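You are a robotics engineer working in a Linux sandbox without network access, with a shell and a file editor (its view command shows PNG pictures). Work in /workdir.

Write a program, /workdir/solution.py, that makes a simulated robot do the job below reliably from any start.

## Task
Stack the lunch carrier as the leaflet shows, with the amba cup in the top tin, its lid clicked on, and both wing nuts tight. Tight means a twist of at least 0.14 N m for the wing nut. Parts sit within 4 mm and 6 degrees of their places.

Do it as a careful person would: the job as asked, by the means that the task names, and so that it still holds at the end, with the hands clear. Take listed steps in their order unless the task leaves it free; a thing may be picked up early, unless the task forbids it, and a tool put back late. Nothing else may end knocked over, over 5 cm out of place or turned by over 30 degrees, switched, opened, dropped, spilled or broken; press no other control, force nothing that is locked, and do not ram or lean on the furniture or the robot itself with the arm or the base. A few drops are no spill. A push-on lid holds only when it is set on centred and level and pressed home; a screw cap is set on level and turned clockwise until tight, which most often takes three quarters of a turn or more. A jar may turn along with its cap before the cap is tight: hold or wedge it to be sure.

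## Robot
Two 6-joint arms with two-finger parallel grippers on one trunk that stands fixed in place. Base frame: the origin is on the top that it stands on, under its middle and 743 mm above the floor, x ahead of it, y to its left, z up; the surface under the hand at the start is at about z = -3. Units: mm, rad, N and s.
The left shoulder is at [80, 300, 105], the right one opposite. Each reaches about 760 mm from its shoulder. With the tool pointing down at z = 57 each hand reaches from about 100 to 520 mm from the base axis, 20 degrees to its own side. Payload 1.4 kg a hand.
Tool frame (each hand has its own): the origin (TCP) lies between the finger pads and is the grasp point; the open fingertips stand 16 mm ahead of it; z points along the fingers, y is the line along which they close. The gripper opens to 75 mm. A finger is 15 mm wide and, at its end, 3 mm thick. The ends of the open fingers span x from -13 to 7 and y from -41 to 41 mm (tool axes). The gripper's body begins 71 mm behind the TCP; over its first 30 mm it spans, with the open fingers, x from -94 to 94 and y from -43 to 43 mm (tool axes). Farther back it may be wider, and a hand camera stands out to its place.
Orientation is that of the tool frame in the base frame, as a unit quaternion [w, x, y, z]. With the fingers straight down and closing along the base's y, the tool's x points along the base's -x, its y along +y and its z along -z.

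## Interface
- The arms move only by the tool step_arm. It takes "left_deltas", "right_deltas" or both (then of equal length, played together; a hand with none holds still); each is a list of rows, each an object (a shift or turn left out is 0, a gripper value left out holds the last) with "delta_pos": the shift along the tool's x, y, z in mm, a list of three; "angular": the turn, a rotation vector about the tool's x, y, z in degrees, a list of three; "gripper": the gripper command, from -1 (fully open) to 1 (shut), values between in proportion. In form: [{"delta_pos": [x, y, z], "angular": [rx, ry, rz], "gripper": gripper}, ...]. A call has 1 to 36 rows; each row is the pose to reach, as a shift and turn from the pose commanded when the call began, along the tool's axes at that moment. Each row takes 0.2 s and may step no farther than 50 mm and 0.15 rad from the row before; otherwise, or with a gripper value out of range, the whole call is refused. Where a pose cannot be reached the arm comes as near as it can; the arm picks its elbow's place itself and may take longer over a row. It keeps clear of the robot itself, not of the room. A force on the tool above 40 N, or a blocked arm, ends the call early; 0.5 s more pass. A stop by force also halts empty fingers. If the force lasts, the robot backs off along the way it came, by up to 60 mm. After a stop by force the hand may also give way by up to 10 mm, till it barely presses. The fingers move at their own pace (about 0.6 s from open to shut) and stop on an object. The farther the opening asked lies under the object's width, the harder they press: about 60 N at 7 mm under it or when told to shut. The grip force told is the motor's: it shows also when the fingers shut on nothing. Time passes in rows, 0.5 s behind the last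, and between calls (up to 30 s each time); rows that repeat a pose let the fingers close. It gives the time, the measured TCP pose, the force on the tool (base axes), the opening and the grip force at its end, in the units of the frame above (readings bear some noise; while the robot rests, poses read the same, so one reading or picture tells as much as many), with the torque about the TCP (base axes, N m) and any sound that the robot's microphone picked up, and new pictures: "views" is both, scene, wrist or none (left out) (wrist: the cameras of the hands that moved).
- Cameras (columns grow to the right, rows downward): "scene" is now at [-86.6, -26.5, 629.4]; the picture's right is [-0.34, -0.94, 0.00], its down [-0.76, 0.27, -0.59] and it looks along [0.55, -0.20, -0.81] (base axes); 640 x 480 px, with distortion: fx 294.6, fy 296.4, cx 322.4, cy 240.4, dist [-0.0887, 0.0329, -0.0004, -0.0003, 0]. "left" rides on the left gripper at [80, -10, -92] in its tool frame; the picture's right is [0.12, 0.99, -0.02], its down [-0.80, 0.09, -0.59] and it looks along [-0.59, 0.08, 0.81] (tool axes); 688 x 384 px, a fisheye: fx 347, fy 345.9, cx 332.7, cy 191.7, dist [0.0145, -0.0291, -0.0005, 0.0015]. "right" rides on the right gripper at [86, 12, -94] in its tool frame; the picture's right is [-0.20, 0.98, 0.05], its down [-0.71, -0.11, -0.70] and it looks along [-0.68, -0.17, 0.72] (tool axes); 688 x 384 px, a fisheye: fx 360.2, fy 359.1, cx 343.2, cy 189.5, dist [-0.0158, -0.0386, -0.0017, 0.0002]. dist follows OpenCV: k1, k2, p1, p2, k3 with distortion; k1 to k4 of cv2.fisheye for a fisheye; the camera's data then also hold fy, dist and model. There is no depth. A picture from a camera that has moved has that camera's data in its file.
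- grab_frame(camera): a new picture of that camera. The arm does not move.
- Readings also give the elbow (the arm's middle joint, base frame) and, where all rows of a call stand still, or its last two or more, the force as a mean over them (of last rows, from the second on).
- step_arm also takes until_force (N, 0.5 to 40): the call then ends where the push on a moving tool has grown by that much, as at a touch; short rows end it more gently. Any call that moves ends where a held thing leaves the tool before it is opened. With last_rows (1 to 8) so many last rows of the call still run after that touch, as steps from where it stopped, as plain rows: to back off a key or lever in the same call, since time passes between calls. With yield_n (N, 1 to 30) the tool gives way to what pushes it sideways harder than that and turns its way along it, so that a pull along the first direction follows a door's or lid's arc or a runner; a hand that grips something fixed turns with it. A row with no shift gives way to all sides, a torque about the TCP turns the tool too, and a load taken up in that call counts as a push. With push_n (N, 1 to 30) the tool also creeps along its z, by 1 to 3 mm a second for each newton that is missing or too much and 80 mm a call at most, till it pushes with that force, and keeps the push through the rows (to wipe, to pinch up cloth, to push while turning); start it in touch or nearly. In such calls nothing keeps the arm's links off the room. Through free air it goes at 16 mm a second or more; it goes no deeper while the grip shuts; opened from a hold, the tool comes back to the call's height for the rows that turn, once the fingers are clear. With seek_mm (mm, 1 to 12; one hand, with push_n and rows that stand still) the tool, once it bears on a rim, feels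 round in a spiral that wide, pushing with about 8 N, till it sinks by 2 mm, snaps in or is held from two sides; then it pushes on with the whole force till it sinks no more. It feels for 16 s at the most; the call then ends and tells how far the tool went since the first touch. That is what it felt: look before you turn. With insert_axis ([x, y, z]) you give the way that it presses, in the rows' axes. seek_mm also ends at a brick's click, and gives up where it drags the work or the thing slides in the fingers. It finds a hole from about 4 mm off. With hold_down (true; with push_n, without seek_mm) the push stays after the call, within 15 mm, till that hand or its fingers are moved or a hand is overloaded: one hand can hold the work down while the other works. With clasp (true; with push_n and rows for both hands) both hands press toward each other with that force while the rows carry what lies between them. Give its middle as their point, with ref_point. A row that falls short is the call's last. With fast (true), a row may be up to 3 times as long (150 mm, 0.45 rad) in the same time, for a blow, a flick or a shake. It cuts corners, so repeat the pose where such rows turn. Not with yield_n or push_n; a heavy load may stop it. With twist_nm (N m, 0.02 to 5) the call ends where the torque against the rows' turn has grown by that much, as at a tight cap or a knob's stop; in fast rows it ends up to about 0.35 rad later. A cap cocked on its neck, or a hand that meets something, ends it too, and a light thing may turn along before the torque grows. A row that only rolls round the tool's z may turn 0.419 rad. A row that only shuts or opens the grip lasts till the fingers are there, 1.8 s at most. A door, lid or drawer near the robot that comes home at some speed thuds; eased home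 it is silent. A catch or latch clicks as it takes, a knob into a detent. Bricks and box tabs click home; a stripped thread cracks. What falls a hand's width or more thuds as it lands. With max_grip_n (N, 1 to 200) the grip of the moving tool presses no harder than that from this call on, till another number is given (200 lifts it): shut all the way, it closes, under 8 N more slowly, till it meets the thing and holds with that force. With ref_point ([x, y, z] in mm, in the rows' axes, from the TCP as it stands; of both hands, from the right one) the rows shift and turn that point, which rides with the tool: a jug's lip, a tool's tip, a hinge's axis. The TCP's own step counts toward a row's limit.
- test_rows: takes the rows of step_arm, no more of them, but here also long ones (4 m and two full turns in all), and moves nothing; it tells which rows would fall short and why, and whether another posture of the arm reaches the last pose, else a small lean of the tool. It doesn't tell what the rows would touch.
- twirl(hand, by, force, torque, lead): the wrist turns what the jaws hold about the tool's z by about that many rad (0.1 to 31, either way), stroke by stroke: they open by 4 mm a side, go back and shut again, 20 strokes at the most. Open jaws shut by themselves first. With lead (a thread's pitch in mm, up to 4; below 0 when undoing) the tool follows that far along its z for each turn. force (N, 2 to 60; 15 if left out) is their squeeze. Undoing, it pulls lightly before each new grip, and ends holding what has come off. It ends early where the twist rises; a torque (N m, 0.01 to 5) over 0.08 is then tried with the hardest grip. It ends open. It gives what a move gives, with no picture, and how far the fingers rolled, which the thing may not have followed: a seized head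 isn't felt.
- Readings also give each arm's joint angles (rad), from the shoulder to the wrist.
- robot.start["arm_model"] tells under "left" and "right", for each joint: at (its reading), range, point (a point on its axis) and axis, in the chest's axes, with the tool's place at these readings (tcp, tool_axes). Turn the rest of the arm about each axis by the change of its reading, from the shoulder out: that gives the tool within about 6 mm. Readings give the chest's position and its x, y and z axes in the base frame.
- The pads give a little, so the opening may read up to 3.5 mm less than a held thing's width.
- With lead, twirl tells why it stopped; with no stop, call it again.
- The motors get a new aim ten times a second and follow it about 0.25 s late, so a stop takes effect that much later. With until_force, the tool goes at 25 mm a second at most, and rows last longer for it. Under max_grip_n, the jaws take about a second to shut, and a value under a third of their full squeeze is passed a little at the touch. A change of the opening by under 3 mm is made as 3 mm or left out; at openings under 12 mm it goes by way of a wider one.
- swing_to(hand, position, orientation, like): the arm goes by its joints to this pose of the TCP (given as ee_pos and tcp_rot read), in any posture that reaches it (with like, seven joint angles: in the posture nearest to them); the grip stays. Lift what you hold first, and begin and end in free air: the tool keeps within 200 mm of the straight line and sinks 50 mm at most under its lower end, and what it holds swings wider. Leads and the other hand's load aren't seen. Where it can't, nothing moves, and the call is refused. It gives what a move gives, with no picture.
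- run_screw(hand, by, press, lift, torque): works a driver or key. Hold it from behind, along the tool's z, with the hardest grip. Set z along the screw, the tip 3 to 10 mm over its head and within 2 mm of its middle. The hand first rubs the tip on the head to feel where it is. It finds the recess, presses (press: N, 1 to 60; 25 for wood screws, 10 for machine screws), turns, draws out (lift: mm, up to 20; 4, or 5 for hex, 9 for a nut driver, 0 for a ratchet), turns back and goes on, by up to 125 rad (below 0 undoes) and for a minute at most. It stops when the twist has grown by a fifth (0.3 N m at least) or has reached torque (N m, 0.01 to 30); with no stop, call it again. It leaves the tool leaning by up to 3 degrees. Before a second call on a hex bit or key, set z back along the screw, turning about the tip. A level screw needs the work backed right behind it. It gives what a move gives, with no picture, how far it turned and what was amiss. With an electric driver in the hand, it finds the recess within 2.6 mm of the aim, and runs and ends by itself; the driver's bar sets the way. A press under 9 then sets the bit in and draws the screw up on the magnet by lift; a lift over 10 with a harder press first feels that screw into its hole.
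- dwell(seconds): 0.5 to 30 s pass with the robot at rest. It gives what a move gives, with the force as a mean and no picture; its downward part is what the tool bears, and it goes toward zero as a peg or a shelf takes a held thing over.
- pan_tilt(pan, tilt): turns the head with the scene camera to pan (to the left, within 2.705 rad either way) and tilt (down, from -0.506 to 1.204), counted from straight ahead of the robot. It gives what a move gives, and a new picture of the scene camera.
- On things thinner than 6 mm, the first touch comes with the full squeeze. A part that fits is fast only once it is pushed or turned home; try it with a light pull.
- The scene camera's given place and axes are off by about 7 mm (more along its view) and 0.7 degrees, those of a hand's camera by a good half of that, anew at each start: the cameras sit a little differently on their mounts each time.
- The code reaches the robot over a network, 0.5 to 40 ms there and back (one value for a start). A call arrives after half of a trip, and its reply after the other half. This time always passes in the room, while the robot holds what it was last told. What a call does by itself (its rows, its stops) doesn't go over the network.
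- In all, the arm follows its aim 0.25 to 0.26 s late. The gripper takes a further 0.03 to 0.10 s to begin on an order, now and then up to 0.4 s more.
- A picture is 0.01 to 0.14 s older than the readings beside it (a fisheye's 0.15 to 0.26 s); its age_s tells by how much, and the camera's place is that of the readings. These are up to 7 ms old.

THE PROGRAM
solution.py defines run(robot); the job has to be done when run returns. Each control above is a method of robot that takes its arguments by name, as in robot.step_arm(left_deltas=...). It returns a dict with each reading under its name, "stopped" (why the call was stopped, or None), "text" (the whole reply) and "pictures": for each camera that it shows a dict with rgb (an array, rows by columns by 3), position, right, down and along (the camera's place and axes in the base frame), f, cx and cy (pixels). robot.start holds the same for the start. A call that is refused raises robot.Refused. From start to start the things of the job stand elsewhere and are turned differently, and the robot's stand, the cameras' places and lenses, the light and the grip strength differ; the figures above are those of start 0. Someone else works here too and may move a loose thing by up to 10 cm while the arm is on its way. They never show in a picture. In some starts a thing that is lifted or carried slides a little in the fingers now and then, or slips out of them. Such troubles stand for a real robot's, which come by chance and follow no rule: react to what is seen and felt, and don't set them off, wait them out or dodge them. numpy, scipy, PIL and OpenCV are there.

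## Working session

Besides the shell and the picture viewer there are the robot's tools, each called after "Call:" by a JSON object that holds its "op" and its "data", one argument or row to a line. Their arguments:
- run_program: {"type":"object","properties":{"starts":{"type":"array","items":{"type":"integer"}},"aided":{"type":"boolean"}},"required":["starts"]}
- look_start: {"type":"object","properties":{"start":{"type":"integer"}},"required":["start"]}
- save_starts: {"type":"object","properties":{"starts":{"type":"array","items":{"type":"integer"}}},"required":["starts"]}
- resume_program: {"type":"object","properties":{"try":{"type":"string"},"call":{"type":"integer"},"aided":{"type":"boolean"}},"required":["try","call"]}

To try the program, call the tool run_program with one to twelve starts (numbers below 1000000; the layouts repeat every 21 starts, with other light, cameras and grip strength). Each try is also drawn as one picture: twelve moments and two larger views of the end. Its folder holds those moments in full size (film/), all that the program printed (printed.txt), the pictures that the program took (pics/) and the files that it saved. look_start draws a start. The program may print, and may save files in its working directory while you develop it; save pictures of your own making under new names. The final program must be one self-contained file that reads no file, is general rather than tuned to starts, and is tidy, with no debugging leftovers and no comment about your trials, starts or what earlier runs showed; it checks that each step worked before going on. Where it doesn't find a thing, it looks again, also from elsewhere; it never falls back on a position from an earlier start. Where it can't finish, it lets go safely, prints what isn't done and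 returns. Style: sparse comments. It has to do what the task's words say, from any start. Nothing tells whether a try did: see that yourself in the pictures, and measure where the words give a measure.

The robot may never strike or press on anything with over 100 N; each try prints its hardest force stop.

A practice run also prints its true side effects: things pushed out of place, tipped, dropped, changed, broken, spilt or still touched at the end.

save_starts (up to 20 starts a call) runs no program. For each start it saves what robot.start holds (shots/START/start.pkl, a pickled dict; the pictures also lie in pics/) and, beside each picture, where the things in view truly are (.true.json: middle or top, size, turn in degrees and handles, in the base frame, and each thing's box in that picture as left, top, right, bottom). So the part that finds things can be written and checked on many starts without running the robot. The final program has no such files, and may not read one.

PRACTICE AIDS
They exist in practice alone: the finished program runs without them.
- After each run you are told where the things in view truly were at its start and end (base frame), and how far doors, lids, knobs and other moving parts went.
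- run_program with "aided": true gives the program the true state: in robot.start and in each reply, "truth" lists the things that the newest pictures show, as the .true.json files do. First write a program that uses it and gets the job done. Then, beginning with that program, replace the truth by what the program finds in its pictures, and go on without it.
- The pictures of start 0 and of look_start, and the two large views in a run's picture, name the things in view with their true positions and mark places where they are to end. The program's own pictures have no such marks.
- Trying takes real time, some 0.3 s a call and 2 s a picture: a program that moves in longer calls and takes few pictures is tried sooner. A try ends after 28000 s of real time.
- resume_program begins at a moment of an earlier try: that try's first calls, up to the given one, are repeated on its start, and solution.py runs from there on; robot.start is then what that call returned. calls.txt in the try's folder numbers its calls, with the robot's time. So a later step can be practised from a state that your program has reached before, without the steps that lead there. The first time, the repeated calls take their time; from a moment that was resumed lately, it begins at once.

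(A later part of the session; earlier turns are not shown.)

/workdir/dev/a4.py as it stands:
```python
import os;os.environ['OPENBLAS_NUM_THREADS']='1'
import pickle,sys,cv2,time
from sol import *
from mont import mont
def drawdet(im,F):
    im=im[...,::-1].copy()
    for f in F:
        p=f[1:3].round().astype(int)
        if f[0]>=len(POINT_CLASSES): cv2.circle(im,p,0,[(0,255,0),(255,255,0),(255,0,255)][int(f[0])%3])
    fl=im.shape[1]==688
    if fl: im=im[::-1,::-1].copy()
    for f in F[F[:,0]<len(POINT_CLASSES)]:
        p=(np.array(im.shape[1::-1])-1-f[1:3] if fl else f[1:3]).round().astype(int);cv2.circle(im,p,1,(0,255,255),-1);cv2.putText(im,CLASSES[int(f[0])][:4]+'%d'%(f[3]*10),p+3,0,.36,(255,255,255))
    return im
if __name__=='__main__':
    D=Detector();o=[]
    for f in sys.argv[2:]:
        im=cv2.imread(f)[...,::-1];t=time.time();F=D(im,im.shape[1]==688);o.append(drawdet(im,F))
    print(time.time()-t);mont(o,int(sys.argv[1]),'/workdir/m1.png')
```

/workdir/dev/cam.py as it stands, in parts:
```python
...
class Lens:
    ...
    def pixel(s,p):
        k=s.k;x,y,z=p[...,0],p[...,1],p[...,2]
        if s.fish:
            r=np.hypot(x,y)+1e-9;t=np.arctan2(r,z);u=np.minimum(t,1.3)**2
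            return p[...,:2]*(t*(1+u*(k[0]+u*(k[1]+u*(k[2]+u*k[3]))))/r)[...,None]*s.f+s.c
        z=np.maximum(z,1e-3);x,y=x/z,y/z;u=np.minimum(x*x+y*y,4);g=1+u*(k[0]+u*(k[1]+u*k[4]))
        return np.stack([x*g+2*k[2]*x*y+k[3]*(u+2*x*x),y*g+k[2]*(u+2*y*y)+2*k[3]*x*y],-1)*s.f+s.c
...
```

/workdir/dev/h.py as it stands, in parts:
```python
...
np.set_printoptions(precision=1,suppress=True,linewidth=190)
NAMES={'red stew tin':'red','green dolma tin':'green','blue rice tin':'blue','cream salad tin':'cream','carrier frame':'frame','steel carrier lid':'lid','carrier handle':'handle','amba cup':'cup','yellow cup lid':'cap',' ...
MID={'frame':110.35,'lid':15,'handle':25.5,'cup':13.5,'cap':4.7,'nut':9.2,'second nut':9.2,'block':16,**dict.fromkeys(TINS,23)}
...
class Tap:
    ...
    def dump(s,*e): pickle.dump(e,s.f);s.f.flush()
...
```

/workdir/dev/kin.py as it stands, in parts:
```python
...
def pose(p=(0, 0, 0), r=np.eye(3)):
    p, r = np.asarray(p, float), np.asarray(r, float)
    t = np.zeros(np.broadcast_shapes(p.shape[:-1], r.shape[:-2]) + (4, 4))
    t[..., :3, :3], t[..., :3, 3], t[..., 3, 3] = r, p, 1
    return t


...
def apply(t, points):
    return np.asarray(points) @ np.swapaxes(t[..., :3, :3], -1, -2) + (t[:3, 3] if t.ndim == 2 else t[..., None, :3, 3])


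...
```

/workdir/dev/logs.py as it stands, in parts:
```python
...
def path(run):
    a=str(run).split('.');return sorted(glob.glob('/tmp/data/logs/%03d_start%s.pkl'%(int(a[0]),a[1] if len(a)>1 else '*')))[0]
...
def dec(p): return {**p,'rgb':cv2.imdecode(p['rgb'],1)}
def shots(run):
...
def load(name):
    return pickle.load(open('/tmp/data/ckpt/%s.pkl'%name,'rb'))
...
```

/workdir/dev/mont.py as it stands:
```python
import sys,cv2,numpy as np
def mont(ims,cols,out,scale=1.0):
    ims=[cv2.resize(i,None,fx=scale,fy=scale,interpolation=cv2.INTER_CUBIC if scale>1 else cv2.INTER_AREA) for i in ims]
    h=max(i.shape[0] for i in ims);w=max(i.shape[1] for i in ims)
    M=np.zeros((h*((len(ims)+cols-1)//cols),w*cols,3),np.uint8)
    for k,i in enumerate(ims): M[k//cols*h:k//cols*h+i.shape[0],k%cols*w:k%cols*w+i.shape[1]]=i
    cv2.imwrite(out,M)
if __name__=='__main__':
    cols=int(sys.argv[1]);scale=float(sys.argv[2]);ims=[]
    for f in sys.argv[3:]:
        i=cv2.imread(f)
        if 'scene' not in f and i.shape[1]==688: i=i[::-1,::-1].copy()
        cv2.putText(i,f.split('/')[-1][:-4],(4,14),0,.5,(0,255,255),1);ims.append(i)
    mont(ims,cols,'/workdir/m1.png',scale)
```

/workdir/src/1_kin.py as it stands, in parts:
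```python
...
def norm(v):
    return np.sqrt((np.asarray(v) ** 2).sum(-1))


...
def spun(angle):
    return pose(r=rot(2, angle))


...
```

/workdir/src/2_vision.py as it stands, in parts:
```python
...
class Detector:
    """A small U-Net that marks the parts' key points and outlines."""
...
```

View /workdir/m1.png

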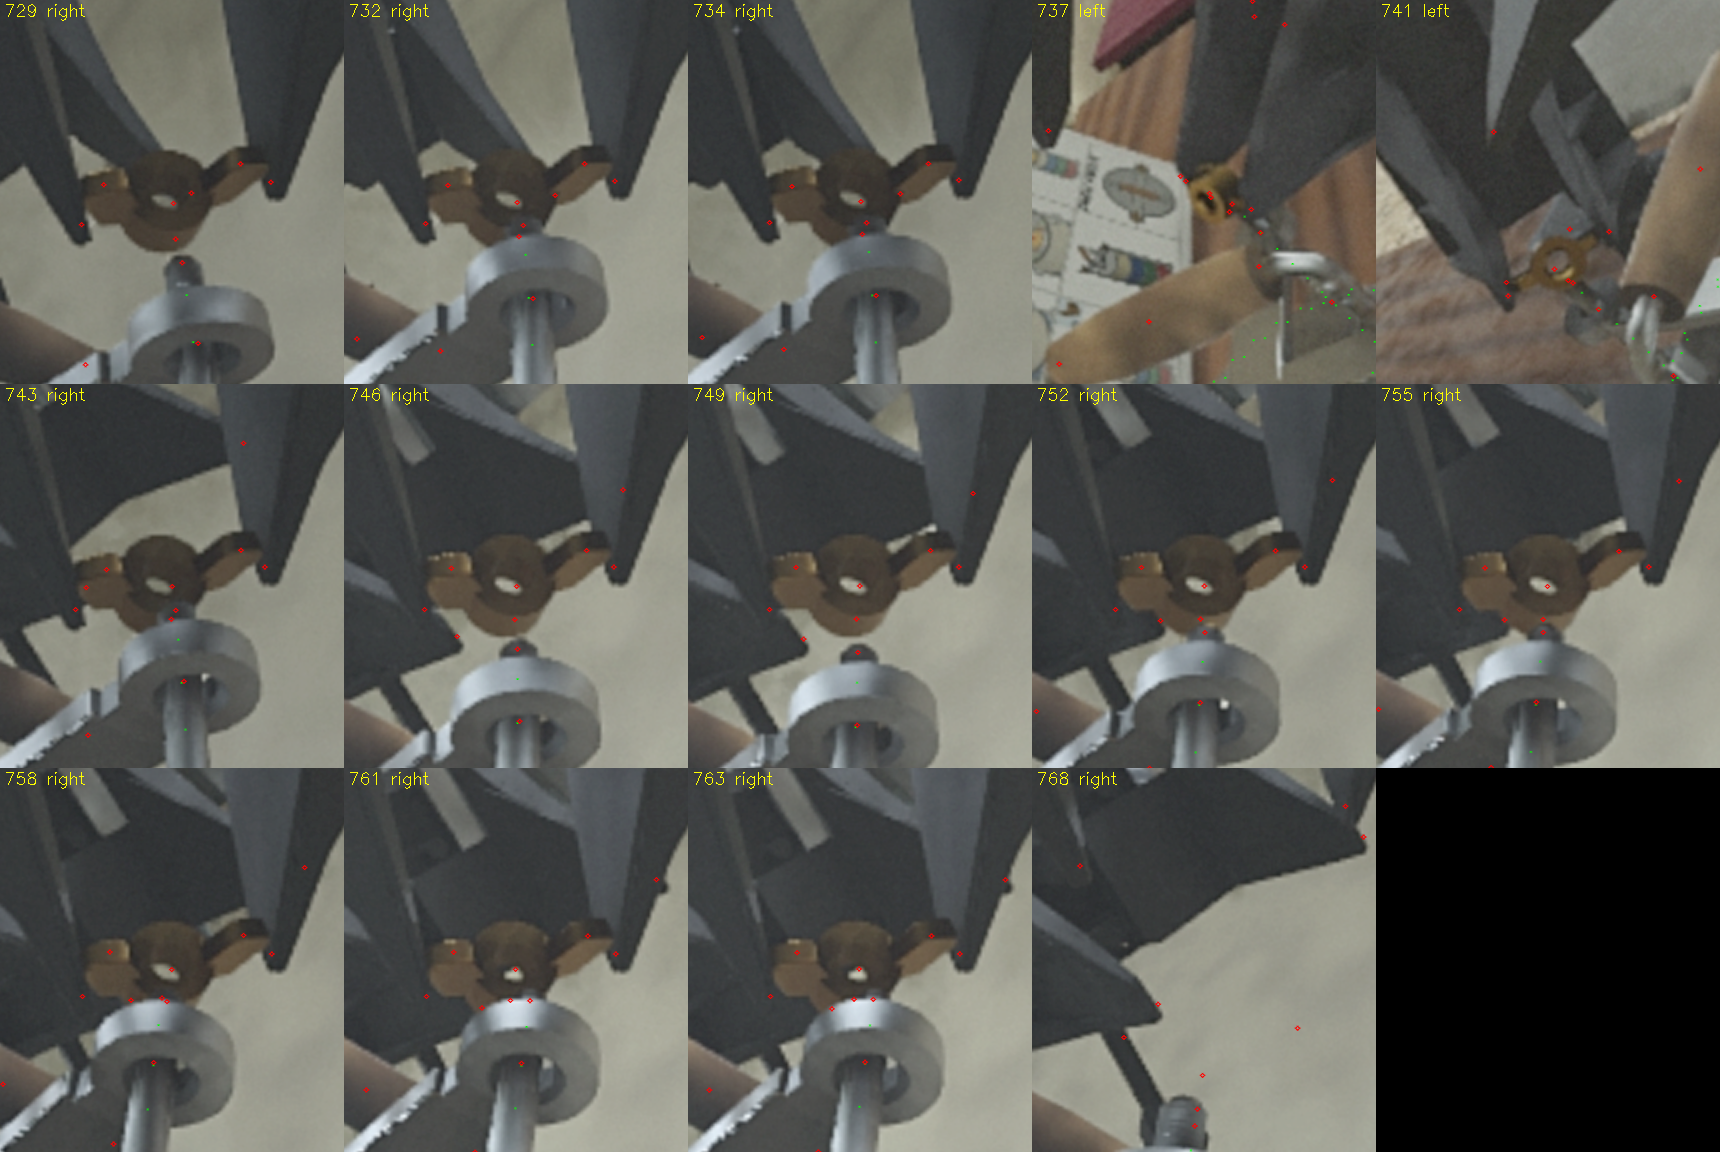

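```bash
cd /workdir/src; sed -n 100,381p 4_world.py; sed -n 8,30p 3_parts.py; sed -n 50,56p 3_parts.py
```

```text
        return inv(self.pose(to)) @ self.pose(name)

    def camera(self, name, x=None):
        x = self.x if x is None else x
        if name == "scene":
            return self.head @ shifted(pose(), x[..., self.slot["head"]] + x[..., self.slot["shake"]])
        return self.pose(name, x) @ self.mount[name] @ shifted(pose(), x[..., self.slot[name, "mount"]])

    def fade(self, block, keep, sigma):
        slot = self.slot[block]
        self.x[slot] *= keep
        self.cov[slot] *= np.reshape(keep, (-1, 1))
        self.cov[:, slot] *= keep
        self.cov[slot, slot] += np.diag(np.square(sigma))

    def put(self, name, parent, local, sigma):
        self.parent[name], self.local[name] = parent, local
        self.fade(name, 0.0, sigma)

    def attach(self, name, parent, sigma):
        self.put(name, parent, self.relative(name, parent), sigma)

    def thread(self, name):
        """Take the nut to sit square on its rod, at about the height and turn believed."""
        nut = self.relative(name, "frame")
        place = pose((np.sign(nut[0, 3]) * ROD_X * self.scale, 0, nut[2, 3]), rot(2, bearing(nut[:3, 0])))
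        self.put(name, "frame", place, spread((0.2, 0.2, 1), (0.01, 0.01, 0.3)))

    def on_cap(self, point):
        return self.parent.get("cap") == "table" and norm(point[:2] - self.pose("cap")[:2, 3]) < 29

    def lay(self, name, place, yaw, mm, rad):
        """Take the part to rest on the table, or a nut on the cap."""
        height = 9 * self.scale if name in NUTS and self.on_cap(place) else 0
        local = pose((*place[:2], height), rot(2, yaw)) @ PARTS[name].rest
        sigma = on_table(mm, rad) + (spread((0, 0, 3), (0.1, 0.1, 0)) if name in NUTS + ("block",) else 0)
        self.put(name, "table", local, sigma)
        if not height and any(self.gap_between(name, other) < 2 for other in self.parent
                              if other != name and self.parent[other] == "table"):
            self.doubt(name, spread((0, 0, 12), (0.25, 0.25, 0)))

    def gap_between(self, name, other):
        return PARTS[other].distance(apply(self.relative(name, other), PARTS[name].shell * self.scale) / self.scale).min()

    def settle(self, name, mm, rad):
        flat = self.pose(name) @ inv(PARTS[name].rest)
        self.lay(name, flat[:3, 3], bearing(flat[:3, 0]), mm, rad)

    @contextmanager
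    def supposing(self):
        saved = self.x.copy(), self.cov.copy(), dict(self.parent), dict(self.local)
        yield
        self.x, self.cov, self.parent, self.local = saved

    def doubt(self, name, sigma):
        self.fade(name, 1.0, sigma)

    def doubt_height(self, name, mm):
        step = np.r_[self.pose(self.parent[name])[2, :3] * mm, 0, 0, 0]
        self.cov[self.slot[name], self.slot[name]] += np.outer(step, step)

    def forget(self, name):
        self.parent.pop(name, None)

    def read(self, reply):
        for hand in SIDE:
            q = read_joints(hand, reply)
            step, self.q[hand], self.gap[hand] = q - self.q[hand], q, reply[hand + "_finger_gap"]
            self.slack[hand] = np.clip(self.slack[hand] - step / self.PLAY, -1, 1)
            keep = np.exp(-np.abs(step) / 0.6 - min(norm(step) * 5, 0.06))
            self.fade((hand, "drift"), keep, np.multiply(self.ARM_PRIOR["drift"][1], 1e-3) * np.sqrt(1 - keep ** 2))

    def model(self):
        """Owner, class, place and outline number of everything that a picture may show."""
        rows = []
        for hand in SIDE:
            rows += [(hand, "finger", (1, s * (self.gap[hand] / 2 + 1.3), 15.5), -1) for s in (1, -1)]
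        for name in self.parent:
            rows += [(name, label, point, -1) for label, point in PARTS[name].marks]
            for label, line in PARTS[name].lines:
                rows += [(name, label, point, len(rows)) for point in line]
        owner, label, place, outline = zip(*rows)
        return np.array(owner), np.array([CLASSES.index(c) for c in label]), np.array(place), np.array(outline)

    def project(self, camera, owner, place, x):
        """Pixels, their derivatives by the state, pixels per mm, and which lie ahead of the camera."""
        tries = np.vstack([x, x + 1e-5 * np.eye(len(x))])
        view, points = inv(self.camera(camera, tries)), np.zeros((len(tries), len(place), 3))
        for name in set(owner.tolist()):
            size = 1.0 if name in SIDE else tries[:, self.slot["scale"], None]
            points[:, owner == name] = apply(view @ self.pose(name, tries), place[owner == name] * size)
        lens, at = self.lens[camera], points[0]
        pixel = lens.pixel(at)
        slope = np.stack([lens.pixel(at + d) - pixel for d in 1e-3 * np.eye(3)], -1) / 1e-3
        jac = slope @ (points[1:] - at).transpose(1, 2, 0) / 1e-5
        return pixel, jac, lens.focal[0] / norm(at), lens.shows(at, -60)

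    def drop_ray(self, camera, pixel, height):
        eye = self.camera(camera)
        ray = self.lens[camera].ray(pixel) @ eye[:3, :3].T
        return eye[:3, 3] + ray * (self.table + height * self.scale - eye[2, 3]) / np.minimum(ray[..., 2:], -1e-3)

    def match_points(self, camera, found):
        """Pair key points with detections, the surest first; also the state that they suggest."""
        owner, label, place, outline = self.model()
        marks = np.nonzero(outline < 0)[0]
        pixel, jac, zoom, ahead = self.project(camera, owner[marks], place[marks], self.x)
        i, j = np.nonzero((label[marks, None] == found[:, 0]) & ahead[:, None])
        shift, cov, pairs = np.zeros(len(self.x)), self.cov, []
        while len(i):
            miss = found[j, 1:3] - pixel[i] - jac[i] @ shift
            noise = 2 * point_noise(found[j], zoom[i])[:, None, None] ** 2 * np.eye(2)
            scatter = ((jac.reshape(-1, len(shift)) @ cov).reshape(jac.shape) @ jac.swapaxes(1, 2))[i] + noise
            far = (miss * np.linalg.solve(scatter, miss[..., None])[..., 0]).sum(-1)
            like = found[j, 3] ** 2 * (1 + far / 8) ** -5 / np.sqrt(np.linalg.det(scatter))
            share = like / (np.bincount(i, like)[i] + np.bincount(j, like)[j] - like + 2e-5)
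            best = np.argmax(np.where(far < 20, share, 0))
            if far[best] >= 20 or share[best] < 0.55:
                break
            gain = cov @ jac[i[best]].T @ np.linalg.inv(scatter[best])
            shift, cov = shift + gain @ miss[best], cov - gain @ jac[i[best]] @ cov
            pairs.append((marks[i[best]], j[best]))
            rest = (i != i[best]) & (j != j[best])
            i, j = i[rest], j[rest]
        return np.array(pairs, int).reshape(-1, 2), self.x + shift, cov

    def reconsider(self, camera, found):
        """Allow that an arm, a held part or the frame has jumped, if that explains the picture clearly better."""
        def explained():
            return found[self.match_points(camera, found)[0][:, 1], 3].sum()

        suspects = [(name, spread(8, 0.25)) for name, parent in self.parent.items() if parent in SIDE]
        suspects += [((camera, "drift"), np.full(6, 0.02))] * (camera in SIDE)
        suspects += [("frame", on_table(40, 0.3))] * ("frame" in self.parent.values())
        best = explained() + 1.5, None
        for suspect in suspects:
            if best[0] < found[found[:, 0] < len(POINT_CLASSES), 3].sum():
                with self.supposing():
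                    self.doubt(*suspect)
                    best = max(best, (explained(), suspect), key=lambda pair: pair[0])
        if best[1]:
            self.doubt(*best[1])

    def fit_loose(self, name, camera, found, score, spot):
        """How well the key points and the outline fit the part with its first mark at the spot, and its place and turn."""
        part, lens, view = PARTS[name], self.lens[camera], inv(self.camera(camera))
        zoom = lens.focal[0] / norm(apply(view, spot))
        labels = np.array([CLASSES.index(label) for label, _ in part.marks])
        shape = apply(part.rest, [point for _, point in part.marks]) * self.scale
        yaws = np.arange(0, 2 * np.pi, 0.07)
        places = pose(spot) @ spun(yaws) @ pose(-shape[0])
        miss = norm(lens.pixel(apply(view @ places, shape))[:, :, None] - found[:, 1:3])
        slop = 1.5 + (2 + 0.06 * norm(shape - shape[0])[:, None]) * zoom
        fit = (np.exp(-(miss / slop) ** 2 / 2) * score * (labels[:, None] == found[:, 0])).max(-1).sum(-1)
        best, outline = fit.argmax(), 0.0
        for label, line in part.lines[:1]:
            edge = found[found[:, 0] == CLASSES.index(label), 1:3]
            miss = norm(lens.pixel(apply(view @ places[best], line * self.scale))[:, None] - edge)
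            outline = min(2 * (miss < 2.5 + 3 * zoom).any(-1).mean(), 1)
        return fit[best], outline, places[best, :3, 3], yaws[best]

    def plausible(self, name, spot, eye):
        """Whether the part could lie at this spot and be seen there."""
        way = (eye - spot) / norm(eye - spot)
        if name in NUTS and "block" in self.parent:
            if PARTS["block"].distance(apply(inv(self.pose("block")), np.linspace(spot, spot + 80 * way, 20))).min() < -3:
                return False
        if name in TINS and any(norm((spot - self.pose(other)[:3, 3])[:2]) < 60 for other in self.loose_tins() if other != name):
            return False
        strayed = name in self.parent and norm(spot - self.pose(name)[:3, 3]) > 150
        return on_the_bench(spot) and way[2] > 0.3 and not strayed

    def discover(self, camera, found):
        """Put loose parts where the picture shows them, if that explains it clearly better."""
        pairs = self.match_points(camera, found)[0]
        taken = np.full(len(found), "", object)
        taken[pairs[:, 1]] = self.model()[0][pairs[:, 0]]
        for name in sorted(PARTS, key=self.parent.__contains__):
            if self.parent.get(name, "table") != "table" or name in self.parent.values():
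                continue
            (label, mark), known = PARTS[name].marks[0], name in self.parent
            score = found[:, 3] * ((taken == "") | (taken == name))
            best = score[taken == name].sum() + 0.45, None
            shown = found.copy()
            if name in TINS and not known:  # it may pass for a tin that is found already
                shown[np.isin(found[:, 0], [CLASSES.index(other) for other in self.loose_tins()]), 0] = CLASSES.index(label)
            for row in np.nonzero((shown[:, 0] == CLASSES.index(label)) & (score > 0))[0]:
                spot = self.drop_ray(camera, found[row, 1:3], apply(PARTS[name].rest, mark)[2])
                if self.plausible(name, spot, self.camera(camera)[:3, 3]):
                    fit, outline, place, yaw = self.fit_loose(name, camera, shown, score, spot)
                    merit = fit + outline * (not known)
                    if merit > best[0] and fit + outline > 1.2 * (known or score[row] < 0.45):
                        best = merit, (row, place, yaw, fit - score[row] > 0.25)
            if best[1]:
                row, place, yaw, turned = best[1]
                self.lay(name, place, yaw, 15, 0.2 if turned else 0.9)
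                taken[row] = name
                if name in TINS:
                    self.paint[name] = [PAINTS[name]]

    def loose_tins(self):
        return [name for name in TINS if self.parent.get(name) == "table"]

    def note_paint(self, name, camera, rgb):
        """Take the colour of a tin's wall where it faces the camera."""
        lens, eye, place = self.lens[camera], self.camera(camera), self.pose(name)[:3, 3]
        arc = rot(2, bearing(eye[:3, 3] - place) + np.linspace(-0.8, 0.8, 15))[..., 0] * TIN_RADIUS
        wall = apply(inv(eye), place + np.linspace(arc + 8 * UP, arc + 28 * UP, 5).reshape(-1, 3) * self.scale)
        columns, rows = lens.pixel(wall[lens.shows(wall, 2)]).round().astype(int).T
        if len(rows) >= 20:
            colour = np.log(np.median(rgb[rows, columns], 0) + 3)
            self.paint[name].append([*np.diff(colour), 0.3 * (colour.mean() - np.log(rgb.mean()))])

    def name_tins(self):
        """Deal the loose tins' names out by their paint."""
        names = self.loose_tins()
        tins = [(self.pose(name), self.paint[name]) for name in names]
        unlike = [[norm(np.median(paint, 0) - PAINTS[name]) ** 2 for _, paint in tins] for name in names]
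        for new, old in zip(*linear_sum_assignment(np.reshape(unlike, (len(names), len(names))))):
            if new != old:
                place, self.paint[names[new]] = tins[old]
                self.put(names[new], "table", inv(self.pose("table")) @ place, on_table(5, 0.1))

    def see(self, camera, picture):
        """Fit the state to a picture. Gives how much of each part was recognised."""
        found = self.detect(picture["rgb"], camera in SIDE)
        if camera == "scene":
            self.head = camera_pose(picture)
            self.fade("shake", 0.0, spread(1, 0.003))
        self.reconsider(camera, found)
        self.discover(camera, found)
        pairs, x, cov = self.match_points(camera, found)
        owner, label, place, outline = self.model()
        i, j = pairs.T
        edge = found[(found[:, 0] >= len(POINT_CLASSES)) & (found[:, 0] != CLASSES.index("board"))]
        edge = edge[::len(edge) // 500 + 1]
        for _ in range(5):
            pixel, jac, zoom, ahead = self.project(camera, owner, place, x)
            sigma = point_noise(found[j], zoom[i])
            miss = found[j, 1:3] - pixel[i]
            trust = 1 / (1 + (norm(miss) / sigma) ** 2 / 6)
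            k, e, normal = match_outlines(edge, pixel, label, outline, ahead)
            gap = ((edge[e, 1:3] - pixel[k]) * normal).sum(-1)
            across = (normal[:, None] @ jac[k])[:, 0]
            blur = point_noise(edge[e], zoom[k]) ** 2
            close = np.exp(-gap ** 2 / (12 * blur + 12 * ((across @ cov) * across).sum(-1)))
            count = np.bincount(outline[k], close, len(owner))[outline[k]]
            rows = np.vstack([jac[i].reshape(-1, len(x)), across])
            weight = np.r_[np.repeat(trust / sigma ** 2, 2), close / blur * count / (30 + count ** 2 / 12)]
            cov = np.linalg.solve(np.eye(len(x)) + self.cov @ (rows.T * weight) @ rows, self.cov)
            x = self.x + cov @ (rows.T * weight) @ (np.r_[miss.ravel(), gap] + rows @ (x - self.x))
        self.x, self.cov = x, (cov + cov.T) / 2
        if camera == "scene":
            foot = self.drop_ray(camera, found[found[:, 0] == CLASSES.index("board"), 1:3], 0)
            self.board_points = np.vstack([self.board_points, foot[on_the_bench(foot)]])
        seen = {name: (trust * found[j, 3])[owner[i] == name].sum() + min(close[owner[k] == name].sum() / 25, 2)
                for name in PARTS}
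        for name in self.loose_tins():
            if seen[name] > 1.2:
                self.note_paint(name, camera, picture["rgb"])
        self.name_tins()
        return seen


def on_the_bench(point):
    return (np.abs(point[..., 0] - 350) < 480) & (np.abs(point[..., 1]) < 860)


def point_noise(found, zoom):
    return np.sqrt(0.1 + found[:, 4] ** 2 + (0.3 * zoom) ** 2)


def match_outlines(edge, pixel, label, outline, ahead):
    """The nearest outline piece of its class for each edge point: piece, point and the piece's normal."""
    pieces = np.nonzero((outline[:-1] >= 0) & (outline[:-1] == outline[1:]) & ahead[:-1] & ahead[1:])[0]
    middle = (pixel[pieces] + pixel[pieces + 1]) / 2
    far, nearest = cKDTree(np.c_[label[pieces] * 1e3, middle]).query(edge[:, :3] * (1e3, 1, 1))
    points = np.nonzero(far < 40)[0]
    pieces = pieces[nearest[points]]
    along = pixel[pieces + 1] - pixel[pieces]
    return pieces, points, along[:, ::-1] * (1, -1) / (norm(along)[:, None] + 1e-9)

PAINTS = {  # logarithms of green over red, blue over green, and brightness
    "red": (-0.55, -0.08, -0.21), "green": (0.28, -0.24, -0.2), "blue": (0.15, 0.31, -0.18), "cream": (-0.03, -0.16, 0),
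}


def ring(radius, z, count=72):
    return rot(2, np.linspace(0, 2 * np.pi, count))[..., 0] * radius + UP * z


def pair(label, x, y, z):
    return [(label, (x, y, z)), (label, (-x, -y, z))]


def solid(radius, low, high, x=0.0, y=0.0, half=(0.0, 0.0), hollow=False):
    """An upright prism over a rectangle with rounded corners, or only its wall."""
    return x, y, (low + high) / 2, *half, (high - low) / 2, radius, hollow


class Part:
    def __init__(self, marks, lines, solids, mass=0.0, rest=np.eye(4)):
        self.marks, self.lines, self.solids, self.mass, self.rest = marks, lines, np.array(solids, float), mass, rest
        shell = []
        for x, y, z, a, b, c, radius, _ in self.solids:


NUT = Part([("nut", (0, 0, 8)), ("hub", (0, 0, 0)), *pair("wing", 12, 0, WING_Z)], [],
           [solid(6.5, 0, 10), solid(1.7, 5, 18.4, half=(14, 0))], rest=pose((0, 8, 6.5), rot(0, np.pi / 2)))
PARTS = {
    "frame": Part([("frame", (0, 0, PLATE_TOP)), *pair("tip", ROD_X, 0, ROD_TOP), *pair("foot", ROD_X, 0, PLATE_TOP)],
                  [("plate", ring(59.7, PLATE_TOP - 0.3)),
```

```bash
cd /workdir/dev; python3 - <<'EOF'
from logs import *
for f in sorted(glob.glob('/tmp/data/logs/0*')):
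    tag=os.path.basename(f)[:-4]
    if int(tag[:3])<30: continue
    try: Z=shots(tag.replace('_start','.'))
    except Exception as e: continue
    o={}
    for s in Z:
        for t in s['truth'] or []:
            if t['name']=='wing nut' and t['centre'][2]<s['table']+16 and abs(t['tilt']-90)>12 and not any(p in SIDE for n,p in s['parent'].items() if n in NUTS):
                o.setdefault(round(t['tilt']/10)*10,[]).append(s['n'])
    o={k:(min(v),max(v)) for k,v in o.items() if len(v)>2}
    if o: print(tag,o)
EOF
```

```text
038_start228 {120: (683, 758)}
039_start240 {120: (764, 779)}
039_start241 {0: (640, 766)}
040_start254 {120: (1091, 1108)}
040_start255 {120: (800, 911)}
040_start258 {0: (657, 878), 120: (693, 793)}
041_start288 {0: (676, 772)}
042_start297 {120: (35, 1019), 0: (664, 706)}
042_start308 {120: (678, 698)}
042_start311 {0: (683, 700)}
```

```bash
cd /workdir/dev; cat > rests.py <<'EOF'
from logs import *
D=Detector();o=[]
for tag in '038.228 039.240 039.241 040.254 040.255 040.258 041.288 042.297 042.308 042.311 041.279 041.276 042.300 042.313 041.291 042.302'.split():
    Z=shots(tag);c=0
    for s in Z:
        if s['cam']=='scene' or any(p in SIDE for n,p in s['parent'].items() if n in NUTS): continue
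        if tag=='042.297' and s['n']>720: break
        f=None
        for t in s['truth'] or []:
            if t['name']!='wing nut' or t['centre'][2]>s['table']+22: continue
            p=apply(inv(s['camera']),np.array(t['centre'],float))
            if norm(p)>250 or p[2]<.8*norm(p): continue
            if f is None: pic=dec(s['pic']);f=D(pic['rgb'],True);f=f[f[:,0]<len(POINT_CLASSES)];pic['rgb']=np.broadcast_to(np.uint8(0),pic['rgb'].shape)
            o.append(dict(tag=tag,n=s['n'],t=t,f=f,lens=Lens(pic),camera=s['camera'],scale=s['scale'],table=s['table']))
pickle.dump(o,open('/tmp/data/rests.pkl','wb'));print(len(o))
EOF
timeout 570 python3 rests.py; tail -2 ../train_f.log
```

```text
1035
0.86 step 22518 heat 0.505 curve 0.255 pt 1.97 cv 0.80
0.90 step 23320 heat 0.500 curve 0.252 pt 1.96 cv 0.80
```

```bash
cd /workdir/dev; cat > rests2.py <<'EOF'
from logs import *
np.set_printoptions(precision=2,suppress=True,floatmode='fixed',linewidth=150)
O=pickle.load(open('/tmp/data/rests.pkl','rb'))
labels=np.array([CLASSES.index(l) for l,_ in NUT.marks]);M=np.array([p for _,p in NUT.marks],float)
R=pose(r=rot(0,np.radians([90,118,0])))
rows=[]
for o in O:
    view=inv(o['camera']);L=o['lens'];c=np.array(o['t']['centre'],float);f=o['f'];zoom=L.focal[0]/norm(apply(view,c))
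    k=f[f[:,0]==labels[0]]
    if not len(k): continue
    d=norm(k[:,1:3]-L.pixel(apply(view,c)))/zoom
    if d.min()>10: continue
    k=k[d.argmin()];ray=L.ray(k[1:3])@o['camera'][:3,:3].T;spot=o['camera'][:3,3]+ray/norm(ray)*norm(apply(view,c))
    places=pose(spot)@spun(np.arange(0,2*np.pi,.05))[:,None]@R
    miss=norm(L.pixel(apply(view@places,(M-M[0])*o['scale']))[...,None,:]-f[:,1:3])
    fit=(np.exp(-(miss/(1+float(sys.argv[1])*zoom))**2/2)*f[:,3]*(labels[:,None]==f[:,0])).max(-1).sum(-1).max(0)
    tr=np.abs(np.array([90,118,0])-o['t']['tilt']).argmin()
    rows.append((tr,-ray[2]/norm(ray),zoom,*fit,float(o['tag'][4:]),o['n']))
r=np.array(rows)
for tr in range(3):
  for lo,hi in((-1,.4),(.4,.6),(.6,.8),(.8,.9),(.9,1)):
    k=r[(r[:,0]==tr)&(r[:,1]>lo)&(r[:,1]<=hi)]
    if len(k): d=k[:,3:6]-k[:,3+tr,None];print(tr,lo,len(k),np.bincount(k[:,3:6].argmax(1),minlength=3),'fit %.2f'%k[:,3+tr].mean(),'mean',d.mean(0),'max',d.max(0))
if len(sys.argv)>2: print(r[r[:,0]==2][:,1:])
EOF
python3 rests2.py 1.8 1
```

```text
0 -1 137 [130   7   0] fit 1.98 mean [ 0.00 -0.46 -1.11] max [0.00 0.25 0.01]
0 0.4 114 [107   6   1] fit 2.18 mean [ 0.00 -0.70 -1.11] max [0.00 0.32 0.35]
0 0.6 247 [226  10  11] fit 2.33 mean [ 0.00 -0.52 -1.08] max [0.00 0.32 0.61]
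0 0.8 139 [128   9   2] fit 2.78 mean [ 0.00 -0.60 -1.17] max [0.00 0.37 0.09]
0 0.9 151 [139  10   2] fit 2.98 mean [ 0.00 -0.37 -1.33] max [0.00 0.29 0.36]
1 -1 31 [ 2 29  0] fit 2.40 mean [-0.64  0.00 -1.62] max [ 0.03  0.00 -1.08]
1 0.4 13 [ 0 13  0] fit 2.74 mean [-0.84  0.00 -1.97] max [-0.65  0.00 -1.56]
1 0.6 17 [ 0 17  0] fit 2.46 mean [-0.27  0.00 -1.49] max [-0.17  0.00 -0.16]
1 0.8 4 [0 4 0] fit 2.31 mean [-0.18  0.00 -1.03] max [-0.11  0.00 -0.11]
1 0.9 43 [ 3 40  0] fit 3.21 mean [-0.19  0.00 -1.51] max [ 0.09  0.00 -0.76]
2 -1 14 [ 0  0 14] fit 3.00 mean [-2.06 -2.17  0.00] max [-1.62 -1.99  0.00]
2 0.4 9 [0 0 9] fit 2.54 mean [-0.86 -1.11  0.00] max [-0.36 -0.58  0.00]
2 0.6 33 [ 7  1 25] fit 1.91 mean [-0.33 -0.64  0.00] max [0.35 0.25 0.00]
2 0.8 16 [ 1  0 15] fit 2.01 mean [-0.43 -0.49  0.00] max [ 0.62 -0.19  0.00]
2 0.9 16 [ 0  0 16] fit 2.33 mean [-0.87 -0.92  0.00] max [-0.56 -0.31  0.00]
[[  0.82   1.69   1.00   1.15   1.38 241.00 688.00]
 [  0.95   2.16   1.57   1.85   2.16 241.00 693.00]
 [  0.93   2.46   1.47   1.55   2.23 241.00 695.00]
 [  0.93   2.59   1.37   1.43   2.10 241.00 697.00]
 [  0.94   2.69   1.32   1.40   2.23 241.00 699.00]
 [  0.94   2.69   1.43   1.30   2.31 241.00 701.00]
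 [  0.93   2.72   1.41   1.48   2.29 241.00 703.00]
 [  0.94   2.75   1.35   1.28   2.39 241.00 705.00]
 [  0.72   1.85   0.58   0.59   1.59 241.00 716.00]
 [  0.79   2.27   1.91   1.74   1.80 241.00 718.00]
 [  0.78   2.19   1.60   1.00   1.80 241.00 721.00]
 [  0.75   2.55   1.15   0.86   1.76 241.00 723.00]
 [  0.70   2.81   1.05   0.80   1.52 241.00 725.00]
 [  0.68   2.90   0.98   0.68   1.59 241.00 727.00]
 [  0.68   2.92   0.82   0.66   1.35 241.00 729.00]
 [  0.68   2.92   0.89   0.65   1.34 241.00 731.00]
 [  0.67   2.92   0.94   0.71   1.38 241.00 733.00]
 [  0.80   2.37   1.30   1.23   1.50 241.00 749.00]
 [  0.85   2.11   2.43   1.61   1.81 241.00 754.00]
 [  0.80   2.43   2.28   1.50   2.19 241.00 756.00]
 [  0.78   2.55   2.18   1.39   2.18 241.00 758.00]
 [  0.73   2.72   1.66   1.48   1.31 241.00 760.00]
 [  0.73   2.72   1.51   1.36   1.33 241.00 762.00]
 [  0.70   2.72   1.61   1.08   1.78 241.00 764.00]
 [  0.71   2.69   1.87   1.43   2.06 241.00 766.00]
 [  0.67   1.89   1.62   1.34   2.39 258.00 663.00]
 [  0.87   2.21   1.83   2.00   2.46 258.00 666.00]
 [  0.85   2.47   1.64   1.61   1.97 258.00 668.00]
 [  0.85   2.66   1.55   1.54   1.93 258.00 670.00]
 [  0.87   2.66   1.33   1.44   1.80 258.00 672.00]
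 [  0.86   2.66   1.38   1.32   1.52 258.00 674.00]
 [  0.88   2.64   1.54   1.51   1.97 258.00 676.00]
 [  0.89   2.61   1.24   1.30   2.19 258.00 678.00]
 [  0.84   1.80   1.49   1.24   2.06 258.00 860.00]
 [  0.82   2.19   1.70   1.89   2.53 258.00 862.00]
 [  0.97   2.26   1.69   1.69   2.41 258.00 866.00]
 [  0.95   2.49   1.51   1.33   2.39 258.00 868.00]
 [  0.93   2.70   1.52   1.46   2.46 258.00 870.00]
 [  0.92   2.73   1.40   1.16   2.54 258.00 872.00]
 [  0.92   2.72   1.41   1.09   2.54 258.00 874.00]
 [  0.92   2.71   1.40   1.10   2.50 258.00 876.00]
 [  0.91   2.71   1.12   0.98   2.06 258.00 878.00]
 [  0.65   1.67   2.62   1.51   2.48 288.00 682.00]
 [  0.34   2.14   1.36   0.93   3.17 288.00 685.00]
 [  0.08   2.37   0.88   0.83   2.98 288.00 687.00]
 [  0.06   2.46   0.84   0.81   3.16 288.00 689.00]
 [  0.02   2.61   0.86   0.82   3.03 288.00 691.00]
 [  0.02   2.61   0.86   0.81   2.82 288.00 693.00]
 [  0.02   2.60   0.87   0.82   2.88 288.00 695.00]
 [  0.03   2.61   0.83   0.79   2.92 288.00 697.00]
 [  0.64   1.69   2.69   1.49   2.62 288.00 709.00]
 [  0.35   2.10   1.47   0.94   3.09 288.00 712.00]
 [  0.17   2.36   0.97   0.86   3.03 288.00 714.00]
 [  0.09   2.51   0.82   0.79   2.78 288.00 716.00]
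 [  0.01   2.62   0.85   0.82   3.14 288.00 718.00]
 [  0.01   2.63   0.85   0.81   2.99 288.00 720.00]
 [  0.02   2.69   0.82   0.78   3.01 288.00 722.00]
 [  0.02   2.69   0.88   0.84   2.98 288.00 724.00]
 [  0.65   1.72   2.68   1.71   2.43 288.00 736.00]
 [  0.57   1.98   1.78   1.74   2.92 288.00 739.00]
 [  0.53   2.33   1.61   1.69   2.69 288.00 741.00]
 [  0.50   2.47   1.68   1.59   2.80 288.00 743.00]
 [  0.49   2.57   1.40   1.33   2.52 288.00 745.00]
 [  0.49   2.60   1.68   1.54   2.25 288.00 747.00]
 [  0.49   2.59   1.69   1.42   2.16 288.00 749.00]
 [  0.48   2.59   1.71   1.50   2.07 288.00 751.00]
 [  0.66   1.69   1.39   1.12   2.50 288.00 763.00]
 [  0.80   2.26   1.71   1.31   1.93 288.00 766.00]
 [  0.77   2.49   0.56   0.74   0.81 288.00 768.00]
 [  0.76   2.51   0.55   0.93   0.68 288.00 770.00]
 [  0.77   2.44   0.91   0.76   1.12 288.00 772.00]
 [  0.72   1.80   2.47   2.27   2.64 297.00 664.00]
 [  0.71   2.43   2.31   1.64   2.47 297.00 667.00]
 [  0.65   2.78   2.02   1.57   2.32 297.00 669.00]
 [  0.53   3.00   1.91   1.11   2.71 297.00 671.00]
 [  0.43   3.13   1.62   0.95   2.74 297.00 673.00]
 [  0.78   1.98   1.55   1.47   2.32 297.00 695.00]
 [  0.95   2.45   1.87   1.88   2.55 297.00 698.00]
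 [  0.92   2.72   1.58   1.69   2.14 297.00 700.00]
 [  0.90   2.94   1.57   1.46   2.13 297.00 702.00]
 [  0.88   3.10   1.42   1.43   1.94 297.00 704.00]
 [  0.87   3.05   1.38   1.37   1.95 297.00 706.00]
 [  0.73   1.85   2.32   1.76   2.36 311.00 689.00]
 [  0.82   2.00   1.97   2.12   2.54 311.00 692.00]
 [  0.80   2.25   1.66   1.88   2.36 311.00 694.00]
 [  0.78   2.34   1.64   1.70   2.52 311.00 696.00]
 [  0.75   2.46   1.52   1.43   2.39 311.00 698.00]
 [  0.74   2.56   1.25   1.10   1.97 311.00 700.00]]
```

```bash
cd /workdir/dev; python3 rests2.py 2.9; sed -n 1,50p ../src/4_world.py; grep -n -A4 "^def on_table\|^def shifted\|^def spread" ../src/*.py
```

```text
0 -1 137 [132   5   0] fit 2.10 mean [ 0.00 -0.30 -1.08] max [ 0.00  0.15 -0.07]
0 0.4 114 [106   8   0] fit 2.31 mean [ 0.00 -0.45 -1.04] max [0.00 0.24 0.20]
0 0.6 247 [226  10  11] fit 2.45 mean [ 0.00 -0.32 -0.97] max [0.00 0.24 0.40]
0 0.8 139 [130   8   1] fit 2.87 mean [ 0.00 -0.33 -0.94] max [0.00 0.20 0.01]
0 0.9 151 [141   9   1] fit 3.04 mean [ 0.00 -0.19 -1.21] max [0.00 0.15 0.30]
1 -1 31 [ 0 31  0] fit 2.53 mean [-0.42  0.00 -1.71] max [-0.03  0.00 -1.31]
1 0.4 13 [ 0 13  0] fit 2.81 mean [-0.46  0.00 -1.97] max [-0.33  0.00 -1.64]
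1 0.6 17 [ 0 17  0] fit 2.65 mean [-0.18  0.00 -1.51] max [-0.10  0.00 -0.23]
1 0.8 4 [0 4 0] fit 2.53 mean [-0.09  0.00 -1.00] max [-0.07  0.00 -0.07]
1 0.9 43 [ 3 40  0] fit 3.29 mean [-0.09  0.00 -1.29] max [ 0.04  0.00 -0.43]
2 -1 14 [ 0  0 14] fit 3.07 mean [-1.75 -2.18  0.00] max [-1.05 -1.99  0.00]
2 0.4 9 [0 0 9] fit 2.66 mean [-0.62 -1.07  0.00] max [-0.37 -0.68  0.00]
2 0.6 33 [ 6  3 24] fit 2.01 mean [-0.20 -0.46  0.00] max [0.17 0.15 0.00]
2 0.8 16 [ 1  0 15] fit 2.23 mean [-0.42 -0.36  0.00] max [ 0.35 -0.16  0.00]
2 0.9 16 [ 0  0 16] fit 2.52 mean [-0.80 -0.78  0.00] max [-0.50 -0.26  0.00]
# What is where: one Kalman filter over the arms' errors, the cameras' mounts and the parts

def spread(mm, rad):
    return np.r_[np.broadcast_to(mm, 3), np.broadcast_to(rad, 3)]


def on_table(mm, rad):
    return spread((mm, mm, 0.2), (0.003, 0.003, rad))


class World:
    ARM_PRIOR = {
        "offset": ((0, 8, 4, 0, 0, 0), (7, 14, 13, 45, 40, 40)),
        "flex": ((0, 0.6, 0.3, 6, 17, 10), (0.1, 0.8, 1.5, 5, 7, 10)),
        "play": ((2.3, 0.8, 0.6, 1.3, 1.5, 1.7), (1, 0.8, 0.8, 1, 1, 1.2)),
        "drift": (0, (2, 2, 2, 4, 4, 4)),
    }
    PLAY = 0.004

    def __init__(self, start):
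        self.detect = Detector()
        self.lens = {name: Lens(picture) for name, picture in start["pictures"].items()}
        self.q = {hand: read_joints(hand, start) for hand in SIDE}
        self.gap = {hand: start[hand + "_finger_gap"] for hand in SIDE}
        self.slack = {hand: np.zeros(6) for hand in SIDE}
        self.mount = {hand: inv(fk(hand, self.q[hand])) @ camera_pose(start["pictures"][hand]) for hand in SIDE}
        self.head = camera_pose(start["pictures"]["scene"])
        self.parent, self.local, self.board_points = {}, {}, np.zeros((0, 3))
        self.paint = {name: [PAINTS[name]] for name in TINS}
        blocks = {"scale": (0.97, [0.035]), "table": (-4, [5]),
                  "head": (0, spread(6, 0.012)), "shake": (0, spread(1, 0.003))}
        for hand in SIDE:
            blocks[hand, "mount"] = 0, spread((3, 3, 6), 0.007)
            blocks[hand, "base"] = 0, spread(20, (0.012, 0.025, 0.002))
            for name, (mean, sigma) in self.ARM_PRIOR.items():
                blocks[hand, name] = np.multiply(mean, 1e-3), np.multiply(sigma, 1e-3)
        blocks.update({name: (0, np.ones(6)) for name in PARTS})
        ends = np.cumsum([len(sigma) for _, sigma in blocks.values()])
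        self.slot = {name: slice(end - len(block[1]), end) for (name, block), end in zip(blocks.items(), ends)}
        self.x = np.concatenate([np.broadcast_to(mean, len(sigma)) for mean, sigma in blocks.values()])
        self.cov = np.diag(np.concatenate([sigma for _, sigma in blocks.values()]) ** 2)
        for hand in SIDE:
            self.trust_reading(hand)

    def trust_reading(self, hand):
        """Low in front of its shoulder a hand is within millimetres of its reading, whatever the joints' errors."""
        spots = np.array([(300, 300, 30), (500, 300, 30), (400, 100, 30), (400, 500, 30)]) * (1, SIDE[hand], 1)
        tries = np.vstack([self.x, self.x + 1e-5 * np.eye(len(self.x))])
        miss = (self.tool(hand, ik(hand, pose(spots, DOWN)), tries[:, None])[..., :3, 3] - spots).reshape(len(tries), -1)
        jac = (miss[1:] - miss[0]).T / 1e-5
../src/1_kin.py:71:def shifted(t, step):
../src/1_kin.py-72-    """The pose moved, and turned about its own origin, along the outer axes."""
../src/1_kin.py-73-    return pose(t[..., :3, 3] + step[..., :3], turn(step[..., 3:]) @ t[..., :3, :3])
../src/1_kin.py-74-
../src/1_kin.py-75-
--
../src/4_world.py:3:def spread(mm, rad):
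../src/4_world.py-4-    return np.r_[np.broadcast_to(mm, 3), np.broadcast_to(rad, 3)]
../src/4_world.py-5-
../src/4_world.py-6-
../src/4_world.py:7:def on_table(mm, rad):
../src/4_world.py-8-    return spread((mm, mm, 0.2), (0.003, 0.003, rad))
../src/4_world.py-9-
../src/4_world.py-10-
../src/4_world.py-11-class World:
```

```bash
cd /workdir/dev; awk '$1>=645 && $1<=726' ../runs/042_start312/trace.txt | grep -v -E "nudge|slide|travel|go_and_see|watch|gaze|-> " | cut -c1-130 | head -44; F="second nut" python3 view.py 042.312 5 mdzc 28 30 650 651 672 673 675 677 679 681
```

```text
 646  801.5 ...see right handl:1.7 nut:3.3 | frame[-0.8  0.2 -0.9  0.1] nut[-1.   1.1 -0.7 -2.5]
 647  801.5 ...see left frame:1.0 blue:0.4 cream:0.7 lid:1.8 handl:0.9 nut:2.1 secon:1.8 block:0.4 | frame[-1.6  0.4 -1.   0.3] nu
 647  801.5 ..sits nut
 647  801.5 CHECKPOINT
 647  801.5 DONE fitting the nut [([276.0, -8.0, 227.0], 117.0, 0), ([505.0, -666.0, 6.0], 79.0, 90)] [([272.0, 61.0, 112.0], -87.
 647  801.5 persist second nut fn
 647  801.5 .locate second nut None
 647  801.5 ..face [ 495.1 -664.9    4.1]
 648  803.6 ....see scene handl:0.2 secon:1.6 block:0.6 | frame[-1.5  0.3 -0.8  0.2] second nut[-0.7 -0.9 -1.5 -1.3]
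 648  803.6 ..confirm second nut
 648  803.6 ...lies_there second nut
 648  803.6 ....inspect [ 495.2 -664.9    4.3] 200 sights=()
 651  817.7 .....see right secon:2.2 | frame[-1.5  0.3 -0.8  0.2] second nut[ 0.7 -2.8 -1.5 -2.2]
 651  817.7 .stack second nut
 651  817.7 ..take second nut {}
 651  817.7 ...stage second nut {}
 651  817.7 ....drag second nut
 651  817.7 .....TROUBLE the second nut is out of reach
 651  817.7 .recover
 651  817.7 ..let_go
 652  822.2 ..sweep
 653  823.4 ....see scene frame:2.8 red:0.5 green:0.6 blue:0.6 cream:1.9 lid:1.8 handl:0.3 nut:1.9 | frame[-1.5  0.4 -0.8  0.4] se
 654  825.1 ....see scene frame:4.4 red:1.1 green:1.6 blue:1.6 cream:2.7 lid:2.2 handl:3.4 nut:2.7 secon:1.9 block:0.6 | frame[-1.
 655  826.8 ....see scene frame:4.8 red:1.4 green:1.6 blue:1.8 cream:3.1 lid:2.6 handl:3.6 nut:2.9 | frame[-1.6  0.6 -0.8  0.5] se
 656  828.5 ....see scene frame:4.0 red:1.6 green:1.5 blue:1.5 cream:2.8 lid:2.5 handl:2.5 nut:0.9 | frame[-1.5  0.7 -0.8  0.5] se
 656  828.5 .locate second nut the second nut is out of reach
 656  828.5 ..search second nut
 656  828.5 ...sweep [-1.2 -0.6  0.1  0.7  1.4] 0.803
 657  831.3 .....see scene red:0.4 green:0.5 blue:0.3 | frame[-1.5  0.7 -0.8  0.5]
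 658  833.0 .....see scene frame:4.2 red:1.0 green:1.2 blue:1.5 cream:3.1 lid:2.2 handl:2.8 nut:2.8 block:0.6 | frame[-1.5  0.8 -0
 659  834.6 .....see scene frame:4.7 red:1.3 green:1.5 blue:1.6 cream:3.1 lid:2.5 handl:3.4 nut:2.9 block:0.7 | frame[-1.5  0.9 -0
 660  836.2 .....see scene frame:4.2 red:1.3 green:1.4 blue:1.6 cream:2.5 lid:2.6 handl:3.3 nut:2.5 | frame[-1.5  0.9 -0.8  0.5]
 661  837.9 .....see scene frame:2.5 red:0.8 green:0.9 blue:0.7 cream:1.1 lid:1.2 handl:0.4 | frame[-1.5  1.  -0.7  0.5]
 661  837.9 ...sweep [-1.5 -0.8 -0.2  0.5  1.1] 0.978
 662  841.0 .....see scene green:0.2 blue:0.6 | frame[-1.4  1.  -0.7  0.5]
 663  842.6 .....see scene frame:3.9 red:1.1 green:1.4 blue:1.1 cream:2.6 lid:2.3 handl:2.4 nut:2.2 | frame[-1.5  1.  -0.6  0.5]
 664  844.3 .....see scene frame:4.9 red:1.4 green:1.5 blue:1.6 cream:3.0 lid:2.2 handl:3.4 nut:3.0 block:0.7 | frame[-1.5  1.1 -0
 665  845.9 .....see scene frame:4.6 red:1.6 green:1.7 blue:1.6 cream:3.0 lid:2.6 handl:3.4 nut:2.5 | frame[-1.6  1.1 -0.6  0.5]
 666  847.5 .....see scene frame:4.1 red:1.4 green:1.6 blue:1.5 cream:2.5 lid:2.5 handl:2.7 nut:1.2 | frame[-1.5  1.1 -0.6  0.6]
 666  847.5 ...sweep [-1.4 -0.7 -0.1  0.6  1.2] 0.888
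 667  850.4 .....see scene red:0.4 green:0.4 blue:0.5 | frame[-1.5  1.1 -0.6  0.6]
 668  852.1 .....see scene frame:4.2 red:1.0 green:1.3 blue:1.4 cream:2.7 lid:2.3 handl:2.4 nut:2.6 | frame[-1.5  1.1 -0.6  0.6]
 669  853.7 .....see scene frame:4.4 red:1.4 green:1.6 blue:1.5 cream:3.2 lid:2.3 handl:3.7 nut:3.2 block:0.9 | frame[-1.6  1.1 -0
 670  855.3 .....see scene frame:4.4 red:1.3 green:1.6 blue:1.7 cream:3.0 lid:2.6 handl:3.4 nut:2.8 | frame[-1.5  1.2 -0.6  0.6]
```

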